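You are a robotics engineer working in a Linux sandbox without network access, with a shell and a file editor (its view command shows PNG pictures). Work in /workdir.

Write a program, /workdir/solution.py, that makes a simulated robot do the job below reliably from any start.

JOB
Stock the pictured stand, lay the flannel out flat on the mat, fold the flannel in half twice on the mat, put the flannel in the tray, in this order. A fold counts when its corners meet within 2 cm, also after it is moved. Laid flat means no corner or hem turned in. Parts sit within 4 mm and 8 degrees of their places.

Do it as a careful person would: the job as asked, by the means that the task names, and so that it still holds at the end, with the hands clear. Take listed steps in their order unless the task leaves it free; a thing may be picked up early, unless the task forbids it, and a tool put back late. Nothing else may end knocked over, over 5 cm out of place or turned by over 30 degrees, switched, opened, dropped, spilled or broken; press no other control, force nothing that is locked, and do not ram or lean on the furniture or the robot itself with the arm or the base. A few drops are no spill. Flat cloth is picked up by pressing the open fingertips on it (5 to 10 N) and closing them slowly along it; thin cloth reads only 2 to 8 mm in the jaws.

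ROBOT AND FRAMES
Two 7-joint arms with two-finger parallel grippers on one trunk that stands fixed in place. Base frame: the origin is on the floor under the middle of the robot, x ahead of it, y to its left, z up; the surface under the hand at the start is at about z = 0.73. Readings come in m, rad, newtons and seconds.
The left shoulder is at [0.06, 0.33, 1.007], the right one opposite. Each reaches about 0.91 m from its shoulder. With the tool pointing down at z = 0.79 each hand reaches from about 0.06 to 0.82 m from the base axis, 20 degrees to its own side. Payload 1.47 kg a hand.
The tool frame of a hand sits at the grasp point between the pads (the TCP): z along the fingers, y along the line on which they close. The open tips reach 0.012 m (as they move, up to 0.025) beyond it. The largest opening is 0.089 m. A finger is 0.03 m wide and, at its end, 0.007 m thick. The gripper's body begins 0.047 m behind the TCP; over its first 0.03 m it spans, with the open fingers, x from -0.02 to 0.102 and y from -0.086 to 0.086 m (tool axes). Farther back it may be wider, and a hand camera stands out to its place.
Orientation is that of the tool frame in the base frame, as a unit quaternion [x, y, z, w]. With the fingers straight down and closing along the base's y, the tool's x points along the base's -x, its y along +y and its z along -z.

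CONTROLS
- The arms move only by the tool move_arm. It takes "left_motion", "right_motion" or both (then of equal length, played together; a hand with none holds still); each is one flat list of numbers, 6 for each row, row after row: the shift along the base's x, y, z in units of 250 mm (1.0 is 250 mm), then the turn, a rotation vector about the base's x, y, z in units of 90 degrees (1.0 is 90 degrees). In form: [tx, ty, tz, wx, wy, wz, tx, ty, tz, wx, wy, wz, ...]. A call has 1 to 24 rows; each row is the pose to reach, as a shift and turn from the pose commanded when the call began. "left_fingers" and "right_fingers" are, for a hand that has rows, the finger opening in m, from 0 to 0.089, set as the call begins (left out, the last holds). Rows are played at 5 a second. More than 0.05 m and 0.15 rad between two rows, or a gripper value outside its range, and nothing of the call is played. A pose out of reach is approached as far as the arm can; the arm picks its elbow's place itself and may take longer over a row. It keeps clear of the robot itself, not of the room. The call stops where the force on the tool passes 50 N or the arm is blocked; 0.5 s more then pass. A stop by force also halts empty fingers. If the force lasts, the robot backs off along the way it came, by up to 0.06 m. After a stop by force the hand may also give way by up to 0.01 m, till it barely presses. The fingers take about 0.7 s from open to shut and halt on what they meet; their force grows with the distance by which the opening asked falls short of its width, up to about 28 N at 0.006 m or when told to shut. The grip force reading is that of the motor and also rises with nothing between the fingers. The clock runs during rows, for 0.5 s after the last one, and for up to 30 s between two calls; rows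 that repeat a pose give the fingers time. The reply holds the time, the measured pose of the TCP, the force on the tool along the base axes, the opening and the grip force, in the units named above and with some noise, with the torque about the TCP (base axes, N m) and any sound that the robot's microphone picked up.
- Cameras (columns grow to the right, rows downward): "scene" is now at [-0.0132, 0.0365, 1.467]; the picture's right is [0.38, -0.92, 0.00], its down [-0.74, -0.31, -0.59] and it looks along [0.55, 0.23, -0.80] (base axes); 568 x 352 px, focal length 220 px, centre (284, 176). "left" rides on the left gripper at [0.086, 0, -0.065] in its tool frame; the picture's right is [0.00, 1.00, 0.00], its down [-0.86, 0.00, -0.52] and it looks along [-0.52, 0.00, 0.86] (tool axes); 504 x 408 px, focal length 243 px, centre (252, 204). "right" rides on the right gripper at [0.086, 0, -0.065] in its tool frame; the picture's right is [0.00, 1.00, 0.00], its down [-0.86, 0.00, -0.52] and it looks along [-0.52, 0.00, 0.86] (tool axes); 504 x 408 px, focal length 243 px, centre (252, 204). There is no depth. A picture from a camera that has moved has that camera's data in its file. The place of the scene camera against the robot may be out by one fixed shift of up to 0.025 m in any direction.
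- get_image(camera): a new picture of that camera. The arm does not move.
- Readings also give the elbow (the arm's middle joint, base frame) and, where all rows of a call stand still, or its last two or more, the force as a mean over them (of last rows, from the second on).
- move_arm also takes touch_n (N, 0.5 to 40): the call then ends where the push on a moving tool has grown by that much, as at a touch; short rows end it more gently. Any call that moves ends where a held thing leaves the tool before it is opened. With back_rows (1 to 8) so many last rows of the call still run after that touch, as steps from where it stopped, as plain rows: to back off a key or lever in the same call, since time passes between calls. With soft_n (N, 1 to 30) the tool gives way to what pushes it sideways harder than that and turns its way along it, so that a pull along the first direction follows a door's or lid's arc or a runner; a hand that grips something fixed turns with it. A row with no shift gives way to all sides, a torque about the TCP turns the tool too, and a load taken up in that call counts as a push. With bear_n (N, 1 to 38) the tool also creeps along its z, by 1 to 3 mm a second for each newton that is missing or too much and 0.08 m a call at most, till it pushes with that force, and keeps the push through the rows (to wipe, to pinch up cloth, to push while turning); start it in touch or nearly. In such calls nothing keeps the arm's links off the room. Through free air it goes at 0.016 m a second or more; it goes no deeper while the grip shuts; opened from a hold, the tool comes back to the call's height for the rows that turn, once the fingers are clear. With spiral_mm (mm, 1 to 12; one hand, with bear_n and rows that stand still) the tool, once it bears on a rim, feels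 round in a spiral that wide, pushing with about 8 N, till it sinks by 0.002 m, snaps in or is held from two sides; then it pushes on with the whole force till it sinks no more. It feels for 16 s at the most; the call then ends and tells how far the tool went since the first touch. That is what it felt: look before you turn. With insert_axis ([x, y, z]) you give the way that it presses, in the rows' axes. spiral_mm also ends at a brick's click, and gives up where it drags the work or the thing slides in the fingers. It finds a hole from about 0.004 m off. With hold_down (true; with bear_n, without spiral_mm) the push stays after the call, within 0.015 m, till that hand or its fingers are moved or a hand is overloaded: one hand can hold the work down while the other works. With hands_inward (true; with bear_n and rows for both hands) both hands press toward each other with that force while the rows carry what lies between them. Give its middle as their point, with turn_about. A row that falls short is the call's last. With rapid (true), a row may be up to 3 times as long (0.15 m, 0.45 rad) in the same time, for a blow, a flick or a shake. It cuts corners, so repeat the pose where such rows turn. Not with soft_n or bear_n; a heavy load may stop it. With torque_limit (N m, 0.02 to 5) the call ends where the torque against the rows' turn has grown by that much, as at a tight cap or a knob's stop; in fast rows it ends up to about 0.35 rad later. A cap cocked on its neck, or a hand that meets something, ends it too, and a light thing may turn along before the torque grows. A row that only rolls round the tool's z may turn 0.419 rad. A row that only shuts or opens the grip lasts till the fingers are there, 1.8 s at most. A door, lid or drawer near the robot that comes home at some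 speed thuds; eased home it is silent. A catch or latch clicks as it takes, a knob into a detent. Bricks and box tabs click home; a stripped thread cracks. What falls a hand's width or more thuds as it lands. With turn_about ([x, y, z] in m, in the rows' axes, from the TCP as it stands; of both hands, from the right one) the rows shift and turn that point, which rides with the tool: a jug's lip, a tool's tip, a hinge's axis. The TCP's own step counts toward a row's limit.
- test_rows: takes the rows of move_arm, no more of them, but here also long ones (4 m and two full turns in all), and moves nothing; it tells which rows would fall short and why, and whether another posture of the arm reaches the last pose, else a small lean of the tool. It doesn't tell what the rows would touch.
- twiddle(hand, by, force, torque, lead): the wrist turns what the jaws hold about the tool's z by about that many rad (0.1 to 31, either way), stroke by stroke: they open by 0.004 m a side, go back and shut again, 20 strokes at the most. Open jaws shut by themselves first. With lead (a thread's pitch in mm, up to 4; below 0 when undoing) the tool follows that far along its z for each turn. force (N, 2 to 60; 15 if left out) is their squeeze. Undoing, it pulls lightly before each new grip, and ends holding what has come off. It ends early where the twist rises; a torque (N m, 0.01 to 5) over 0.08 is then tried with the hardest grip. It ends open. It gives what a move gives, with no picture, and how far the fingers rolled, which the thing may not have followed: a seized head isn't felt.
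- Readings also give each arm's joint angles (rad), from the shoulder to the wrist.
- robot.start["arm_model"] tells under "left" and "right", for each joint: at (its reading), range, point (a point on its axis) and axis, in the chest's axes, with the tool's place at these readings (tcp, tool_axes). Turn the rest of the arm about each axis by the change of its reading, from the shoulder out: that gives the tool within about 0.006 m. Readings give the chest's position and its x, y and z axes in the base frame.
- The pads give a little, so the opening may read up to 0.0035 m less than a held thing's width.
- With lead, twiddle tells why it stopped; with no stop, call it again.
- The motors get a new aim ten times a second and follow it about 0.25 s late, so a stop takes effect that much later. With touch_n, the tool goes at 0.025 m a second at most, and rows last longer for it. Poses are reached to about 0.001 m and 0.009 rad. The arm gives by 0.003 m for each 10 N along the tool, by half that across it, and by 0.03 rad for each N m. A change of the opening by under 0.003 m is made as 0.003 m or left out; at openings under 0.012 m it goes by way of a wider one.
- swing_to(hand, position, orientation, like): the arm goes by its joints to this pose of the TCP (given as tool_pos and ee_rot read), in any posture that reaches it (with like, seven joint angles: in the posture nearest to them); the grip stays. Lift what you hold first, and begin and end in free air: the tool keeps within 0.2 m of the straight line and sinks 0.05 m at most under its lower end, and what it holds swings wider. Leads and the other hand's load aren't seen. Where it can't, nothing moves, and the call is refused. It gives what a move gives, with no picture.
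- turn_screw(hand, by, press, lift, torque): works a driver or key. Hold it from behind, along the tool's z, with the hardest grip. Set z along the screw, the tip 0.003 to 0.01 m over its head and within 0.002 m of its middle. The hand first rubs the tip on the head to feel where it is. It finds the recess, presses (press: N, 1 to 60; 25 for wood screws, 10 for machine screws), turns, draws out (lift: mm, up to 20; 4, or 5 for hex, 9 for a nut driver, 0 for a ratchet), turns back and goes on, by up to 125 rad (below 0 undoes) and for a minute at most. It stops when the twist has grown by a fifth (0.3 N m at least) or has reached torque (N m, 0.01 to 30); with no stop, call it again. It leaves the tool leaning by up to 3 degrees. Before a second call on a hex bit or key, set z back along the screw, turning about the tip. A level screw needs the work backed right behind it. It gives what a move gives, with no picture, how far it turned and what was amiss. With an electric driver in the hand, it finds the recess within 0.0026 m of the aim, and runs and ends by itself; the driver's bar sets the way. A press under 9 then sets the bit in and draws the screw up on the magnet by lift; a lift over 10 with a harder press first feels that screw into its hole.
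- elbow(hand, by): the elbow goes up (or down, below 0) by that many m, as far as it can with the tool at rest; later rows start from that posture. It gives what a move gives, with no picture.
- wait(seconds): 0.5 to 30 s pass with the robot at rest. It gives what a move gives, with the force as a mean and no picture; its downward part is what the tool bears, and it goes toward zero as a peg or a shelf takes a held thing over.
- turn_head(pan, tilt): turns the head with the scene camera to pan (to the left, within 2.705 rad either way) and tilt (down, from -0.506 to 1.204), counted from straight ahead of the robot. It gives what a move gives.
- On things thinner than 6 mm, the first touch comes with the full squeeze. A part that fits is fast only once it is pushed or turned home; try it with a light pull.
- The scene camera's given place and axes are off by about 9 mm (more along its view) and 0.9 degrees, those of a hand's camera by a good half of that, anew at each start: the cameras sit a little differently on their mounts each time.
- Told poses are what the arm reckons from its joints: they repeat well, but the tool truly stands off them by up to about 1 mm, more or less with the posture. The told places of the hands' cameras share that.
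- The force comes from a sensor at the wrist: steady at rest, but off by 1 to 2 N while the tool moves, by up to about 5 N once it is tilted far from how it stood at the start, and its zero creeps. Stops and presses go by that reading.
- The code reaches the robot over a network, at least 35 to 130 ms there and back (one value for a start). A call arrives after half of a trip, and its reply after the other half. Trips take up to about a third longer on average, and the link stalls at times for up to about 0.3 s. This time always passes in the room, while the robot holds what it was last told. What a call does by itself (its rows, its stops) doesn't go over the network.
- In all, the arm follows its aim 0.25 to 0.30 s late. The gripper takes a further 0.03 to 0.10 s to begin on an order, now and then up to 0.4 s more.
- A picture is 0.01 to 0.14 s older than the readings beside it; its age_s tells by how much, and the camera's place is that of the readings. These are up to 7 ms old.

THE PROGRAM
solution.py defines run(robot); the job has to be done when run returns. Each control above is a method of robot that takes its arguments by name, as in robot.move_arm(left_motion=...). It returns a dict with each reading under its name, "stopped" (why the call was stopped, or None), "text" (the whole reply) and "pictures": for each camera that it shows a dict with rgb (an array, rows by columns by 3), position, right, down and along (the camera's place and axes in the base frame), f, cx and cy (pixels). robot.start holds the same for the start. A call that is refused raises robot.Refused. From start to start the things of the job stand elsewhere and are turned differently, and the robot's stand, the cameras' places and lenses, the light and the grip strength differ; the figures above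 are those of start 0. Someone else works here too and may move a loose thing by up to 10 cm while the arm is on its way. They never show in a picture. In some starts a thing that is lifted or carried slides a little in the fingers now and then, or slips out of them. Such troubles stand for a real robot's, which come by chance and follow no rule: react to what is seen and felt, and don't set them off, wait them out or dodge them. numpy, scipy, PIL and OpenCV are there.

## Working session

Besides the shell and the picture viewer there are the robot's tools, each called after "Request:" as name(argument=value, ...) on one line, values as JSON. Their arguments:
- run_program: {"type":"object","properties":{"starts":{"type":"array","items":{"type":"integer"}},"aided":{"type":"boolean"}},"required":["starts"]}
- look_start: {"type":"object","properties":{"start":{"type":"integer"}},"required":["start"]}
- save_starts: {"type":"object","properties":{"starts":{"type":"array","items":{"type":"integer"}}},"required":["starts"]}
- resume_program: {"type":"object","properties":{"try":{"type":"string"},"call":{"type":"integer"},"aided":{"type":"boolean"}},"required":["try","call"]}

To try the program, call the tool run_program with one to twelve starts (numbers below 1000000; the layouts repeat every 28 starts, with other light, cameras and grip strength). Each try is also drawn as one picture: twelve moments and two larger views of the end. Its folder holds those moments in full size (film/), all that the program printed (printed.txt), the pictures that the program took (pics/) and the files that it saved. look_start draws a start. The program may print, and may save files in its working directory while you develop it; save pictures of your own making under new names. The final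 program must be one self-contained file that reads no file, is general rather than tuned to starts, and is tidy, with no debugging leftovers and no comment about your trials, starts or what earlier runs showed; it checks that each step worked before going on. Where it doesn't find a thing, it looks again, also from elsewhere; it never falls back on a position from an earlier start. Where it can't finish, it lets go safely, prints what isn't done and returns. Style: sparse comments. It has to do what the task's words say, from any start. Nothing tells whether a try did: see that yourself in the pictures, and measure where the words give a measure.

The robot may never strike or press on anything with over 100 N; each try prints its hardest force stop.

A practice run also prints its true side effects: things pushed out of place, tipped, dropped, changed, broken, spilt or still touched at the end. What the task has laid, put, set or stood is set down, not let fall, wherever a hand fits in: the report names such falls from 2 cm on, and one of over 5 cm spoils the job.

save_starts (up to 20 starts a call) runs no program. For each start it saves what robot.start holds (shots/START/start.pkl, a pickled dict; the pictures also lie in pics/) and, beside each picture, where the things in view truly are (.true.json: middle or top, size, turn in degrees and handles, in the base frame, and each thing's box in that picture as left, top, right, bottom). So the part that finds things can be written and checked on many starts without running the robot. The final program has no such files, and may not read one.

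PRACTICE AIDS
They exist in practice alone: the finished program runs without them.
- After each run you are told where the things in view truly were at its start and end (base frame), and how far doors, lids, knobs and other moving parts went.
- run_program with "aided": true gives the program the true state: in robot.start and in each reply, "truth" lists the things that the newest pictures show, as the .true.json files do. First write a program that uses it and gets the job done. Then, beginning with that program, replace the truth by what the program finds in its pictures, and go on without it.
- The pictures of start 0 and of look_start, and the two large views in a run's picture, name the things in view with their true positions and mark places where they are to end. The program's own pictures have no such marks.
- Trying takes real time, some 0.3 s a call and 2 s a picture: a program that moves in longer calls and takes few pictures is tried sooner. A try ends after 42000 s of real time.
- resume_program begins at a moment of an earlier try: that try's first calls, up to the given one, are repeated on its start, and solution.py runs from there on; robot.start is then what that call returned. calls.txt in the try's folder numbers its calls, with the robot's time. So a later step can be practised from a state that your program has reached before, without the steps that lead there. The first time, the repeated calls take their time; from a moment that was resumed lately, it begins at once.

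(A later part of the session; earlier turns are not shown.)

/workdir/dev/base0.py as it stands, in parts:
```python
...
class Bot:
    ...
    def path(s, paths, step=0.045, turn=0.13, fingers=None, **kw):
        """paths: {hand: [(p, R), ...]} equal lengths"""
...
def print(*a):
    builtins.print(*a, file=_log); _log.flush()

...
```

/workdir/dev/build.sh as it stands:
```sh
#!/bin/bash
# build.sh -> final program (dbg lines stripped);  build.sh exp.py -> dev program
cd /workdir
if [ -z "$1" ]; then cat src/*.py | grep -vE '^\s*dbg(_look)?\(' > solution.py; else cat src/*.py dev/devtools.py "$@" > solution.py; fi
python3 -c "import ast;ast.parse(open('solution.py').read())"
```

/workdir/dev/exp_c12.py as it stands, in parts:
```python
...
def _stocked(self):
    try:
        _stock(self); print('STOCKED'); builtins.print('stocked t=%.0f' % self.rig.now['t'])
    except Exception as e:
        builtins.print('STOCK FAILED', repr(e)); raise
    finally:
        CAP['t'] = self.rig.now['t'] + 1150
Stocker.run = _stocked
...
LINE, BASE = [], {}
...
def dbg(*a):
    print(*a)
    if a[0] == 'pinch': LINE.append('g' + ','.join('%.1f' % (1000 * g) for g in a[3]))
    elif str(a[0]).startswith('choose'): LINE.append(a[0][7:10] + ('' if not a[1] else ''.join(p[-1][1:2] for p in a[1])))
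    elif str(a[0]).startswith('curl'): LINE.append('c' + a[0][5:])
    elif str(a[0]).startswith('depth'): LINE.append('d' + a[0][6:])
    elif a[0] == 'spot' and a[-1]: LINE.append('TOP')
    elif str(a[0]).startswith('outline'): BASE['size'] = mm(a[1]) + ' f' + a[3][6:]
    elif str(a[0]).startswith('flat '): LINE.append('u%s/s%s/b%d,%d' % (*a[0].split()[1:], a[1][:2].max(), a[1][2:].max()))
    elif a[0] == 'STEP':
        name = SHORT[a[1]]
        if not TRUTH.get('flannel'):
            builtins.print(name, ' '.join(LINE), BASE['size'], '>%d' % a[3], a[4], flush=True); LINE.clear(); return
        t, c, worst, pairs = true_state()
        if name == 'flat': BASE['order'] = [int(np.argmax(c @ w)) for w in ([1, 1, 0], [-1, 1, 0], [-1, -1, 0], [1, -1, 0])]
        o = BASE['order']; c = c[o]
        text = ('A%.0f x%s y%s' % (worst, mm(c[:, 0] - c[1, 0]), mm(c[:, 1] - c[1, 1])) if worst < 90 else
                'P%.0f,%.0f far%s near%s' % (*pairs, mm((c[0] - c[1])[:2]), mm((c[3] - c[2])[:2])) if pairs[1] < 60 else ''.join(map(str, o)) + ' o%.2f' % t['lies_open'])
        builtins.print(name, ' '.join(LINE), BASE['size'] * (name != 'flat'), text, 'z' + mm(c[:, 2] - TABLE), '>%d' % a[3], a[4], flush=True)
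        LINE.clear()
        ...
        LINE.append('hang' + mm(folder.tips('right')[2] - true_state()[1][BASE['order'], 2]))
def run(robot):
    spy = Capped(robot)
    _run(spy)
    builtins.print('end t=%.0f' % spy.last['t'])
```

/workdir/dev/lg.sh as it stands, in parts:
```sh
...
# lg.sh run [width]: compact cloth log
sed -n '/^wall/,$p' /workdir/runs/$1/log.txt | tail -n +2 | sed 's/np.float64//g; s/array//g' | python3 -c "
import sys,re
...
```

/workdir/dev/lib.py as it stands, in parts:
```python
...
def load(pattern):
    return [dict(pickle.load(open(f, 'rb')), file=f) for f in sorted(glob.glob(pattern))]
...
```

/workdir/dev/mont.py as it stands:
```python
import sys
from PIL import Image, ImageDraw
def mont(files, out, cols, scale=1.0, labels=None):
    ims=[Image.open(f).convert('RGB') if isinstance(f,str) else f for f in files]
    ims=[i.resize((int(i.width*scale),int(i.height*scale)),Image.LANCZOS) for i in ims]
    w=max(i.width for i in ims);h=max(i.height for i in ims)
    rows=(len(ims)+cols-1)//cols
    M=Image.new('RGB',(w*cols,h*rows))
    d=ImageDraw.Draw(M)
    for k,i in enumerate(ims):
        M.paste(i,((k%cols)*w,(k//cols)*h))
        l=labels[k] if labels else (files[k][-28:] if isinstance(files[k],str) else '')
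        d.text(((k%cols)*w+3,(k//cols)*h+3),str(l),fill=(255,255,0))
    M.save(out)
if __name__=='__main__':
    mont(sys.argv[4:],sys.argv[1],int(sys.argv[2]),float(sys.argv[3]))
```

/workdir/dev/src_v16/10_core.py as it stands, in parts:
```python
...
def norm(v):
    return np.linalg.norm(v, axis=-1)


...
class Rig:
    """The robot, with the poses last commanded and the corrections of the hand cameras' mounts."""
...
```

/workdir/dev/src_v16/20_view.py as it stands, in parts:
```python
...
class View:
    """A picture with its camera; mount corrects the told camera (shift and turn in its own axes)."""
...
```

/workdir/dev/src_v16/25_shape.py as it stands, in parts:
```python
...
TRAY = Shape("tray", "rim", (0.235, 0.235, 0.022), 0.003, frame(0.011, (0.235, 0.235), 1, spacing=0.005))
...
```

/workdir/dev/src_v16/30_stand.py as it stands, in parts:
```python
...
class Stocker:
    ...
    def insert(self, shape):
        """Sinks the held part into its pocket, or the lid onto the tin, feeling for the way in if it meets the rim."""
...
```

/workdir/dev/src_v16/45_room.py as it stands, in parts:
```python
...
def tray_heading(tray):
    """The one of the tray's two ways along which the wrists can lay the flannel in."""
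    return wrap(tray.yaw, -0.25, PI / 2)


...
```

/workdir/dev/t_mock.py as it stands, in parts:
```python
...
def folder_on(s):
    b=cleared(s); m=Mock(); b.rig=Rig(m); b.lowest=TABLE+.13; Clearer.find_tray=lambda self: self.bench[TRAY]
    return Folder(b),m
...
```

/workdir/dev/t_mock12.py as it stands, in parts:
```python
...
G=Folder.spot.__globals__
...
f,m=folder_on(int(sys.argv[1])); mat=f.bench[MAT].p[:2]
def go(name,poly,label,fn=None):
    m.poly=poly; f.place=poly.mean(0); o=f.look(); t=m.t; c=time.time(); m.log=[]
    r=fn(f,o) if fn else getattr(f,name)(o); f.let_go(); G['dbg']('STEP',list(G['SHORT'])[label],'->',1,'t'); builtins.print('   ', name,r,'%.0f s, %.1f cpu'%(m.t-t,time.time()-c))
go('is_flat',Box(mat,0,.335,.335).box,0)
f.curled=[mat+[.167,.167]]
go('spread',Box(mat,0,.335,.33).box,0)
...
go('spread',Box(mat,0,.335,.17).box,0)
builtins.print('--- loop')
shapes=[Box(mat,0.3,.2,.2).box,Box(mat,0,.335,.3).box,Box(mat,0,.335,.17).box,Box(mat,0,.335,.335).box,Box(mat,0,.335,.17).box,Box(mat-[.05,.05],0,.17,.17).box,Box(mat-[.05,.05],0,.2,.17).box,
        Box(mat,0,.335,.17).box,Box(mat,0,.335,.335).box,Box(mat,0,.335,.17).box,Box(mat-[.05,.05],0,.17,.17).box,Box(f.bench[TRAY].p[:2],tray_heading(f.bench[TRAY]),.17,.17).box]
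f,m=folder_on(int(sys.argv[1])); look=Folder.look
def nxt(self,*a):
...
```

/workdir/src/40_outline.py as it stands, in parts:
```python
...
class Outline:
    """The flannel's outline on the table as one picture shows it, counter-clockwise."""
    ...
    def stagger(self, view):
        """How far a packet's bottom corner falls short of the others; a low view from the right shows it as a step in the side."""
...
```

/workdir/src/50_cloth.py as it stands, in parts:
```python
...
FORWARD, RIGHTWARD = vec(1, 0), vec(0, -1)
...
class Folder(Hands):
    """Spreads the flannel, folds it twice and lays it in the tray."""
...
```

```bash
cd /workdir && python3 - <<'E'
s=open('dev/exp_c12.py').read()
s=s.replace("self.rig.now['t'] + 1150","self.rig.now['t'] + 1500")
s=s.replace("""    elif a[0] == 'spot' and a[-1]""","""    elif str(a[0]).startswith('stagger'): LINE.append('S' + a[0][8:])
    elif str(a[0]).startswith('blunt'): LINE.append('B' + a[0][6:])
    elif a[0] == 'spot' and a[-1]""")
s=s.replace("def run(robot):","""_is_stowed = Folder.is_stowed
def _forced(self, outline):
    verdict = _is_stowed(self, outline)
    if verdict and self.rig.now['t'] < 950 and not BASE.get('forced'):
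        BASE['forced'] = True; LINE.append('FORCED'); return False
    return verdict
Folder.is_stowed = _forced
def run(robot):""")
open('dev/exp_c13.py','w').write(s)
t=open('dev/t_mock12.py').read()
head=t[:t.index("go('is_flat'")]
open('dev/t_mock13.py','w').write(head+"""
G['print']=lambda *a: builtins.print('      ',*a) if str(a[0]).startswith(('choose','draw')) else None
for poly,sides in ((Box(f.bench[TRAY].p[:2],tray_heading(f.bench[TRAY]),.17,.17).box,2),(Box(mat-[.05,.05],0,.17,.17).box,2),(Box(mat+[0,.02],0,.335,.17).box,1)):
    f.passes=0; f.laid_edge=[poly.mean(0)-[.08,.08],poly.mean(0)-[.08,-.08]]; f.open_sides=[FORWARD,RIGHTWARD][2-sides:]; f.missed=[]
    builtins.print(poly.mean(0).round(2)); go('spread',poly,0)
""")
E
for l in 3 7 9 14 22 25; do echo "L$l"; timeout 200 python3 dev/t_mock13.py $l exp_c13.py 2>&1 | grep -E 'choose|draw|spread|Error|^\[' | sed 's/np.float64//g; s/np.False_/F/g; s/array//g' | cut -c1-170; done
```

```text
L3
[ 0.37 -0.15]
       choose -0.63 [('right', ([ 0.4521, -0.2374]), (-4.74), False, ''), ('left', ([ 0.4606, -0.0695]), (-1.62), False, '')]
    spread True 55 s, 0.4 cpu
[0.4  0.15]
       choose -0.63 [('left', ([0.4847, 0.2302]), (-1.57), False, ''), ('right', ([0.4854, 0.061 ]), (-4.69), False, '')]
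    spread True 52 s, 0.4 cpu
[0.45 0.22]
       choose -0.88 [('right', ([0.2825, 0.131 ]), (-3.14), False, ''), ('left', ([0.6175, 0.131 ]), (-5.88), False, '')]
    spread True 53 s, 0.5 cpu
L7
[ 0.4  -0.06]
       choose -0.37 [('left', ([0.4728, 0.0343]), (-1.5), False, ''), ('right', ([ 0.4903, -0.1342]), (-4.63), False, '')]
    spread True 57 s, 0.5 cpu
[0.4  0.24]
       choose -0.38 [('left', ([0.4847, 0.3302]), (-1.57), False, ''), ('right', ([0.4854, 0.161 ]), (-4.69), False, '')]
    spread True 53 s, 0.5 cpu
[0.45 0.32]
       choose -1.27 [('right', ([0.2825, 0.231 ]), (-3.14), False, ''), ('left', ([0.6175, 0.231 ]), (-3.14), False, '')]
    spread True 49 s, 0.5 cpu
L9
[ 0.41 -0.16]
       choose -0.59 [('left', ([ 0.4993, -0.0824]), (-1.62), False, ''), ('right', ([ 0.4936, -0.2511]), (-4.74), False, '')]
    spread True 59 s, 0.4 cpu
[0.4  0.15]
       choose -0.61 [('left', ([0.4847, 0.2302]), (-1.57), False, ''), ('right', ([0.4854, 0.061 ]), (-4.69), False, '')]
    spread True 53 s, 0.4 cpu
[0.45 0.22]
       choose -0.86 [('right', ([0.2825, 0.131 ]), (-3.14), False, ''), ('left', ([0.6175, 0.131 ]), (-5.88), False, '')]
    spread True 54 s, 0.5 cpu
L14
[ 0.38 -0.04]
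       choose -0.32 [('right', ([ 0.4647, -0.1262]), (-4.76), False, ''), ('left', ([0.469 , 0.0409]), (-1.6), False, '')]
    spread True 55 s, 0.5 cpu
[0.4 0.2]
       choose -0.42 [('left', ([0.4847, 0.2802]), (-1.57), False, ''), ('right', ([0.4854, 0.111 ]), (-4.69), False, '')]
    spread True 53 s, 0.5 cpu
[0.45 0.26]
       choose -0.67 [('right', ([0.2825, 0.181 ]), (-3.14), False, ''), ('left', ([0.6175, 0.181 ]), (-5.88), False, '')]
    spread True 54 s, 0.5 cpu
L22
[ 0.42 -0.17]
       choose -0.58 [('right', ([ 0.5051, -0.2498]), (-4.69), False, ''), ('left', ([ 0.5037, -0.0818]), (-1.58), False, '')]
    spread True 55 s, 0.4 cpu
[0.4  0.09]
       choose -0.63 [('left', ([0.4847, 0.1802]), (-1.57), False, ''), ('right', ([0.4854, 0.011 ]), (-4.69), False, '')]
    spread True 53 s, 0.4 cpu
[0.45 0.16]
       choose -1.36 [('right', ([0.2825, 0.081 ]), (-3.14), False, ''), ('left', ([0.6175, 0.081 ]), (-6.28), False, '')]
    spread True 55 s, 0.5 cpu
L25
[ 0.42 -0.1 ]
       choose -0.49 [('left', ([ 0.4968, -0.0081]), (-1.52), False, ''), ('right', ([ 0.5004, -0.1778]), (-4.72), False, '')]
    spread True 57 s, 0.5 cpu
[0.4  0.15]
       choose -0.51 [('left', ([0.4847, 0.2302]), (-1.57), False, ''), ('right', ([0.4854, 0.061 ]), (-4.69), False, '')]
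    spread True 53 s, 0.5 cpu
[0.45 0.22]
       choose -1.34 [('right', ([0.2825, 0.131 ]), (-3.14), False, ''), ('left', ([0.6175, 0.131 ]), (-3.14), False, '')]
    spread True 49 s, 0.5 cpu
```

```bash
cd /workdir && sed -i "s/f.curled=\[mat+\[.167,.167\]\]/f.curled=[mat+[.167,.167]]/" dev/t_mock12.py && timeout 280 python3 dev/t_mock12.py 21 exp_c13.py 2>&1 | grep -E '^(flat|fold|stow|shapes|Trace|  File|.*Error|---|stagger|blunt|tray at)' | cut -c1-150 | tail -40; python3 - <<'E'
import sys; sys.path.insert(0,'/workdir/dev')
from lib import *
rows=pickle.load(open('/tmp/packets.pkl','rb'))
def A(r,n=3):
    c=np.array(r[1]['truth']['flannel']['own_corners'])[:,:n]; return max(norm(a-b) for a in c for b in c)
out=[]
for r in sorted([r for r in rows if 'packet' in r[1]['by'] and abs(r[1]['position'][2]-0.86)<.01],key=A):
    f,p,m,gap=r; top=[q for q in rows if q[0][:18]==f[:18] and q[0]<f and 'extra_views' not in q[1]['by']][-1]
    o=Outline(View(*top[1:]),np.array(p['truth']['flannel']['centre'][:2]),.5,.007)
    out.append('%.0f:%.1f'%(A(r,2)*1000,1000*o.stagger(View(p,m,gap))))
print(*out)
E
```

```text
flat 1.4 0.1 [1. 2. 2. 1.]
flat u1.4/s0.1/b2,2 c1.1 c0.4  A11 x4,0,4,6 y-3,0,-9,-9 z-727,-722,-721,-725 >1 t
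flat 0.4 g4.2 g4.2  A11 x4,0,4,6 y-3,0,-9,-9 z-727,-722,-721,-725 >1 t
fold1 g4.2,4.2 hang917,912,911,914 334,336 f.004 A11 x4,0,4,6 y-3,0,-9,-9 z-727,-722,-721,-725 >1 t
fold2 g4.2 169,336 f.007 A11 x4,0,4,6 y-3,0,-9,-9 z-727,-722,-721,-725 >1 t
stow g4.2,4.2 hang917,912,911,914 169,170 f.010 A11 x4,0,4,6 y-3,0,-9,-9 z-727,-722,-721,-725 >1 t
flat TOP 2.4 g4.2 g4.2  A11 x4,0,4,6 y-3,0,-9,-9 z-727,-722,-721,-725 >1 t
flat TOP 2.5 g4.2 g4.2  A11 x4,0,4,6 y-3,0,-9,-9 z-727,-722,-721,-725 >1 t
flat TOP 1.6 g4.2 g4.2  A11 x4,0,4,6 y-3,0,-9,-9 z-727,-722,-721,-725 >1 t
--- loop
flat 35.0 0.0 [1. 2. 2. 0.]
flat 2.4 g4.2 g4.2 u35.0/s0.0/b2,2  A11 x4,0,4,6 y-3,0,-9,-9 z-727,-722,-721,-725 >0 t=77
flat 165.8 0.0 [1. 1. 1. 1.]
flat 0.9 g4.2 g4.2 u165.8/s0.0/b1,1  A11 x4,0,4,6 y-3,0,-9,-9 z-727,-722,-721,-725 >0 t=147
flat 1.4 0.1 [1. 2. 2. 1.]
flat 1.6 g4.2 g4.2 u1.4/s0.1/b2,2 c1.1 c0.4  A11 x4,0,4,6 y-3,0,-9,-9 z-727,-722,-721,-725 >1 t=224
fold1 g4.2,4.2 hang917,912,911,914 168,334 f.009 A11 x4,0,4,6 y-3,0,-9,-9 z-727,-722,-721,-725 >2 t=269
fold2 g4.2 167,168 f.006 A11 x4,0,4,6 y-3,0,-9,-9 z-727,-722,-721,-725 >0 t=304
flat 232.7 0.0 [1. 1. 1. 1.]
flat TOP -0. g4.2 g4.2 u232.7/s0.0/b1,1  A11 x4,0,4,6 y-3,0,-9,-9 z-727,-722,-721,-725 >0 t=367
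flat 165.8 0.0 [1. 1. 1. 1.]
flat TOP -0. g4.2 g4.2 u165.8/s0.0/b1,1  A11 x4,0,4,6 y-3,0,-9,-9 z-727,-722,-721,-725 >0 t=436
flat 1.4 0.1 [1. 2. 2. 1.]
flat 1.6 g4.2 g4.2 u1.4/s0.1/b2,2 c1.1 c0.4  A11 x4,0,4,6 y-3,0,-9,-9 z-727,-722,-721,-725 >1 t=512
fold1 g4.2,4.2 hang917,912,911,914 168,334 f.009 A11 x4,0,4,6 y-3,0,-9,-9 z-727,-722,-721,-725 >2 t=557
fold2 g4.2 167,168 f.006 A11 x4,0,4,6 y-3,0,-9,-9 z-727,-722,-721,-725 >0 t=593
flat 249.2 0.8 [1. 2. 1. 2.]
flat TOP -0. g4.2 g4.2 u249.2/s0.8/b2,2  A11 x4,0,4,6 y-3,0,-9,-9 z-727,-722,-721,-725 >0 t=655
shapes used up
11:11.4 10:10.8 9:1.0 14:14.3 15:15.9 10:11.0 18:18.4 18:18.3 19:18.7 17:15.6 21:19.8 21:21.1 21:20.5 22:23.2 24:20.4 23:18.8 25:24.6 27:23.0 30:9.4 34:25.6
```

```bash
cd /workdir && grep -n '0.0042\|\.0042' dev/t_mock*.py | head; python3 - <<'E'
t=open('/workdir/dev/t_mock12.py').read()
head=t[:t.index("go('is_flat'")]; tail=t[t.index("builtins.print('--- loop')"):]
tail=tail.replace("f,m=folder_on(int(sys.argv[1])); look","f,m=folder_on(int(sys.argv[1])); _g=Rig.gap; Rig.gap=lambda s,h:(0.0036 if h=='left' and abs(_g(s,h)-0.0042)<1e-6 else _g(s,h)); look")
tail=tail.replace("Box(mat-[.05,.05],0,.2,.17).box,","Box(f.bench[TRAY].p[:2],tray_heading(f.bench[TRAY]),.17,.17).box,")
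open('/workdir/dev/t_mock14.py','w').write(head+tail)
E
timeout 280 python3 dev/t_mock14.py 21 exp_c13.py 2>&1 | grep -E '^(flat [A-Z0-9].* g|fold|stow|shapes|Trace|  File|.*Error|---|stagger|blunt|tray at)' | cut -c1-150 | tail -30
```

```text
dev/t_mock.py:7:        s.p={'left':Pose((.36,.52,.95),-1.8),'right':Pose((.33,-.17,.95),-1.6)}; s.g={h:OPEN for h in HANDS}; s.t=0; s.poly=None; s.cloth=.0042; s.log=[]; s.start=s.state()
--- loop
flat 2.4 g3.6 g4.2 u35.0/s0.0/b2,2  A8 x5,0,0,2 y1,0,-5,-4 z-726,-726,-723,-721 >0 t=77
flat 0.9 g3.6 g4.2 u165.8/s0.0/b1,1  A8 x5,0,0,2 y1,0,-5,-4 z-726,-726,-723,-721 >0 t=147
flat 1.6 g3.6 g4.2 u1.4/s0.1/b2,2 c1.1 c0.4  A8 x5,0,0,2 y1,0,-5,-4 z-726,-726,-723,-721 >1 t=224
fold1 g3.6,4.2 hang915,915,913,911 168,334 f.009 A8 x5,0,0,2 y1,0,-5,-4 z-726,-726,-723,-721 >2 t=269
stagger 0.0
fold2 g3.6 g4.2 hang909,909,906,904 S0.0 167,168 f.006 A8 x5,0,0,2 y1,0,-5,-4 z-726,-726,-723,-721 >3 t=335
tray at last 0.0  0.033361615359985455
blunt 2.3
stow g3.6,4.2 hang915,915,913,911 B2.3 FORCED 166,166 f.997 A8 x5,0,0,2 y1,0,-5,-4 z-726,-726,-723,-721 >0 t=373
flat TOP -0. g3.6 g4.2 u165.8/s0.0/b1,1  A8 x5,0,0,2 y1,0,-5,-4 z-726,-726,-723,-721 >0 t=443
flat TOP -1. g4.2 g3.6 u1.4/s0.1/b2,2 c1.1 c0.4  A8 x5,0,0,2 y1,0,-5,-4 z-726,-726,-723,-721 >1 t=510
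fold1 g3.6,4.2 hang915,915,913,911 168,334 f.009 A8 x5,0,0,2 y1,0,-5,-4 z-726,-726,-723,-721 >2 t=555
stagger 0.0
fold2 g3.6 g4.2 hang909,909,906,904 S0.0 167,168 f.006 A8 x5,0,0,2 y1,0,-5,-4 z-726,-726,-723,-721 >3 t=621
tray at last 0.0  0.033361615359985455
blunt 2.3
stow g3.6,4.2 hang915,915,913,911 B2.3 166,166 f.997 A8 x5,0,0,2 y1,0,-5,-4 z-726,-726,-723,-721 >4 t=660
```

```bash
cd /workdir && dev/build.sh dev/exp_c13.py && cp -r src dev/src_v17
```

```text
(no output)
```

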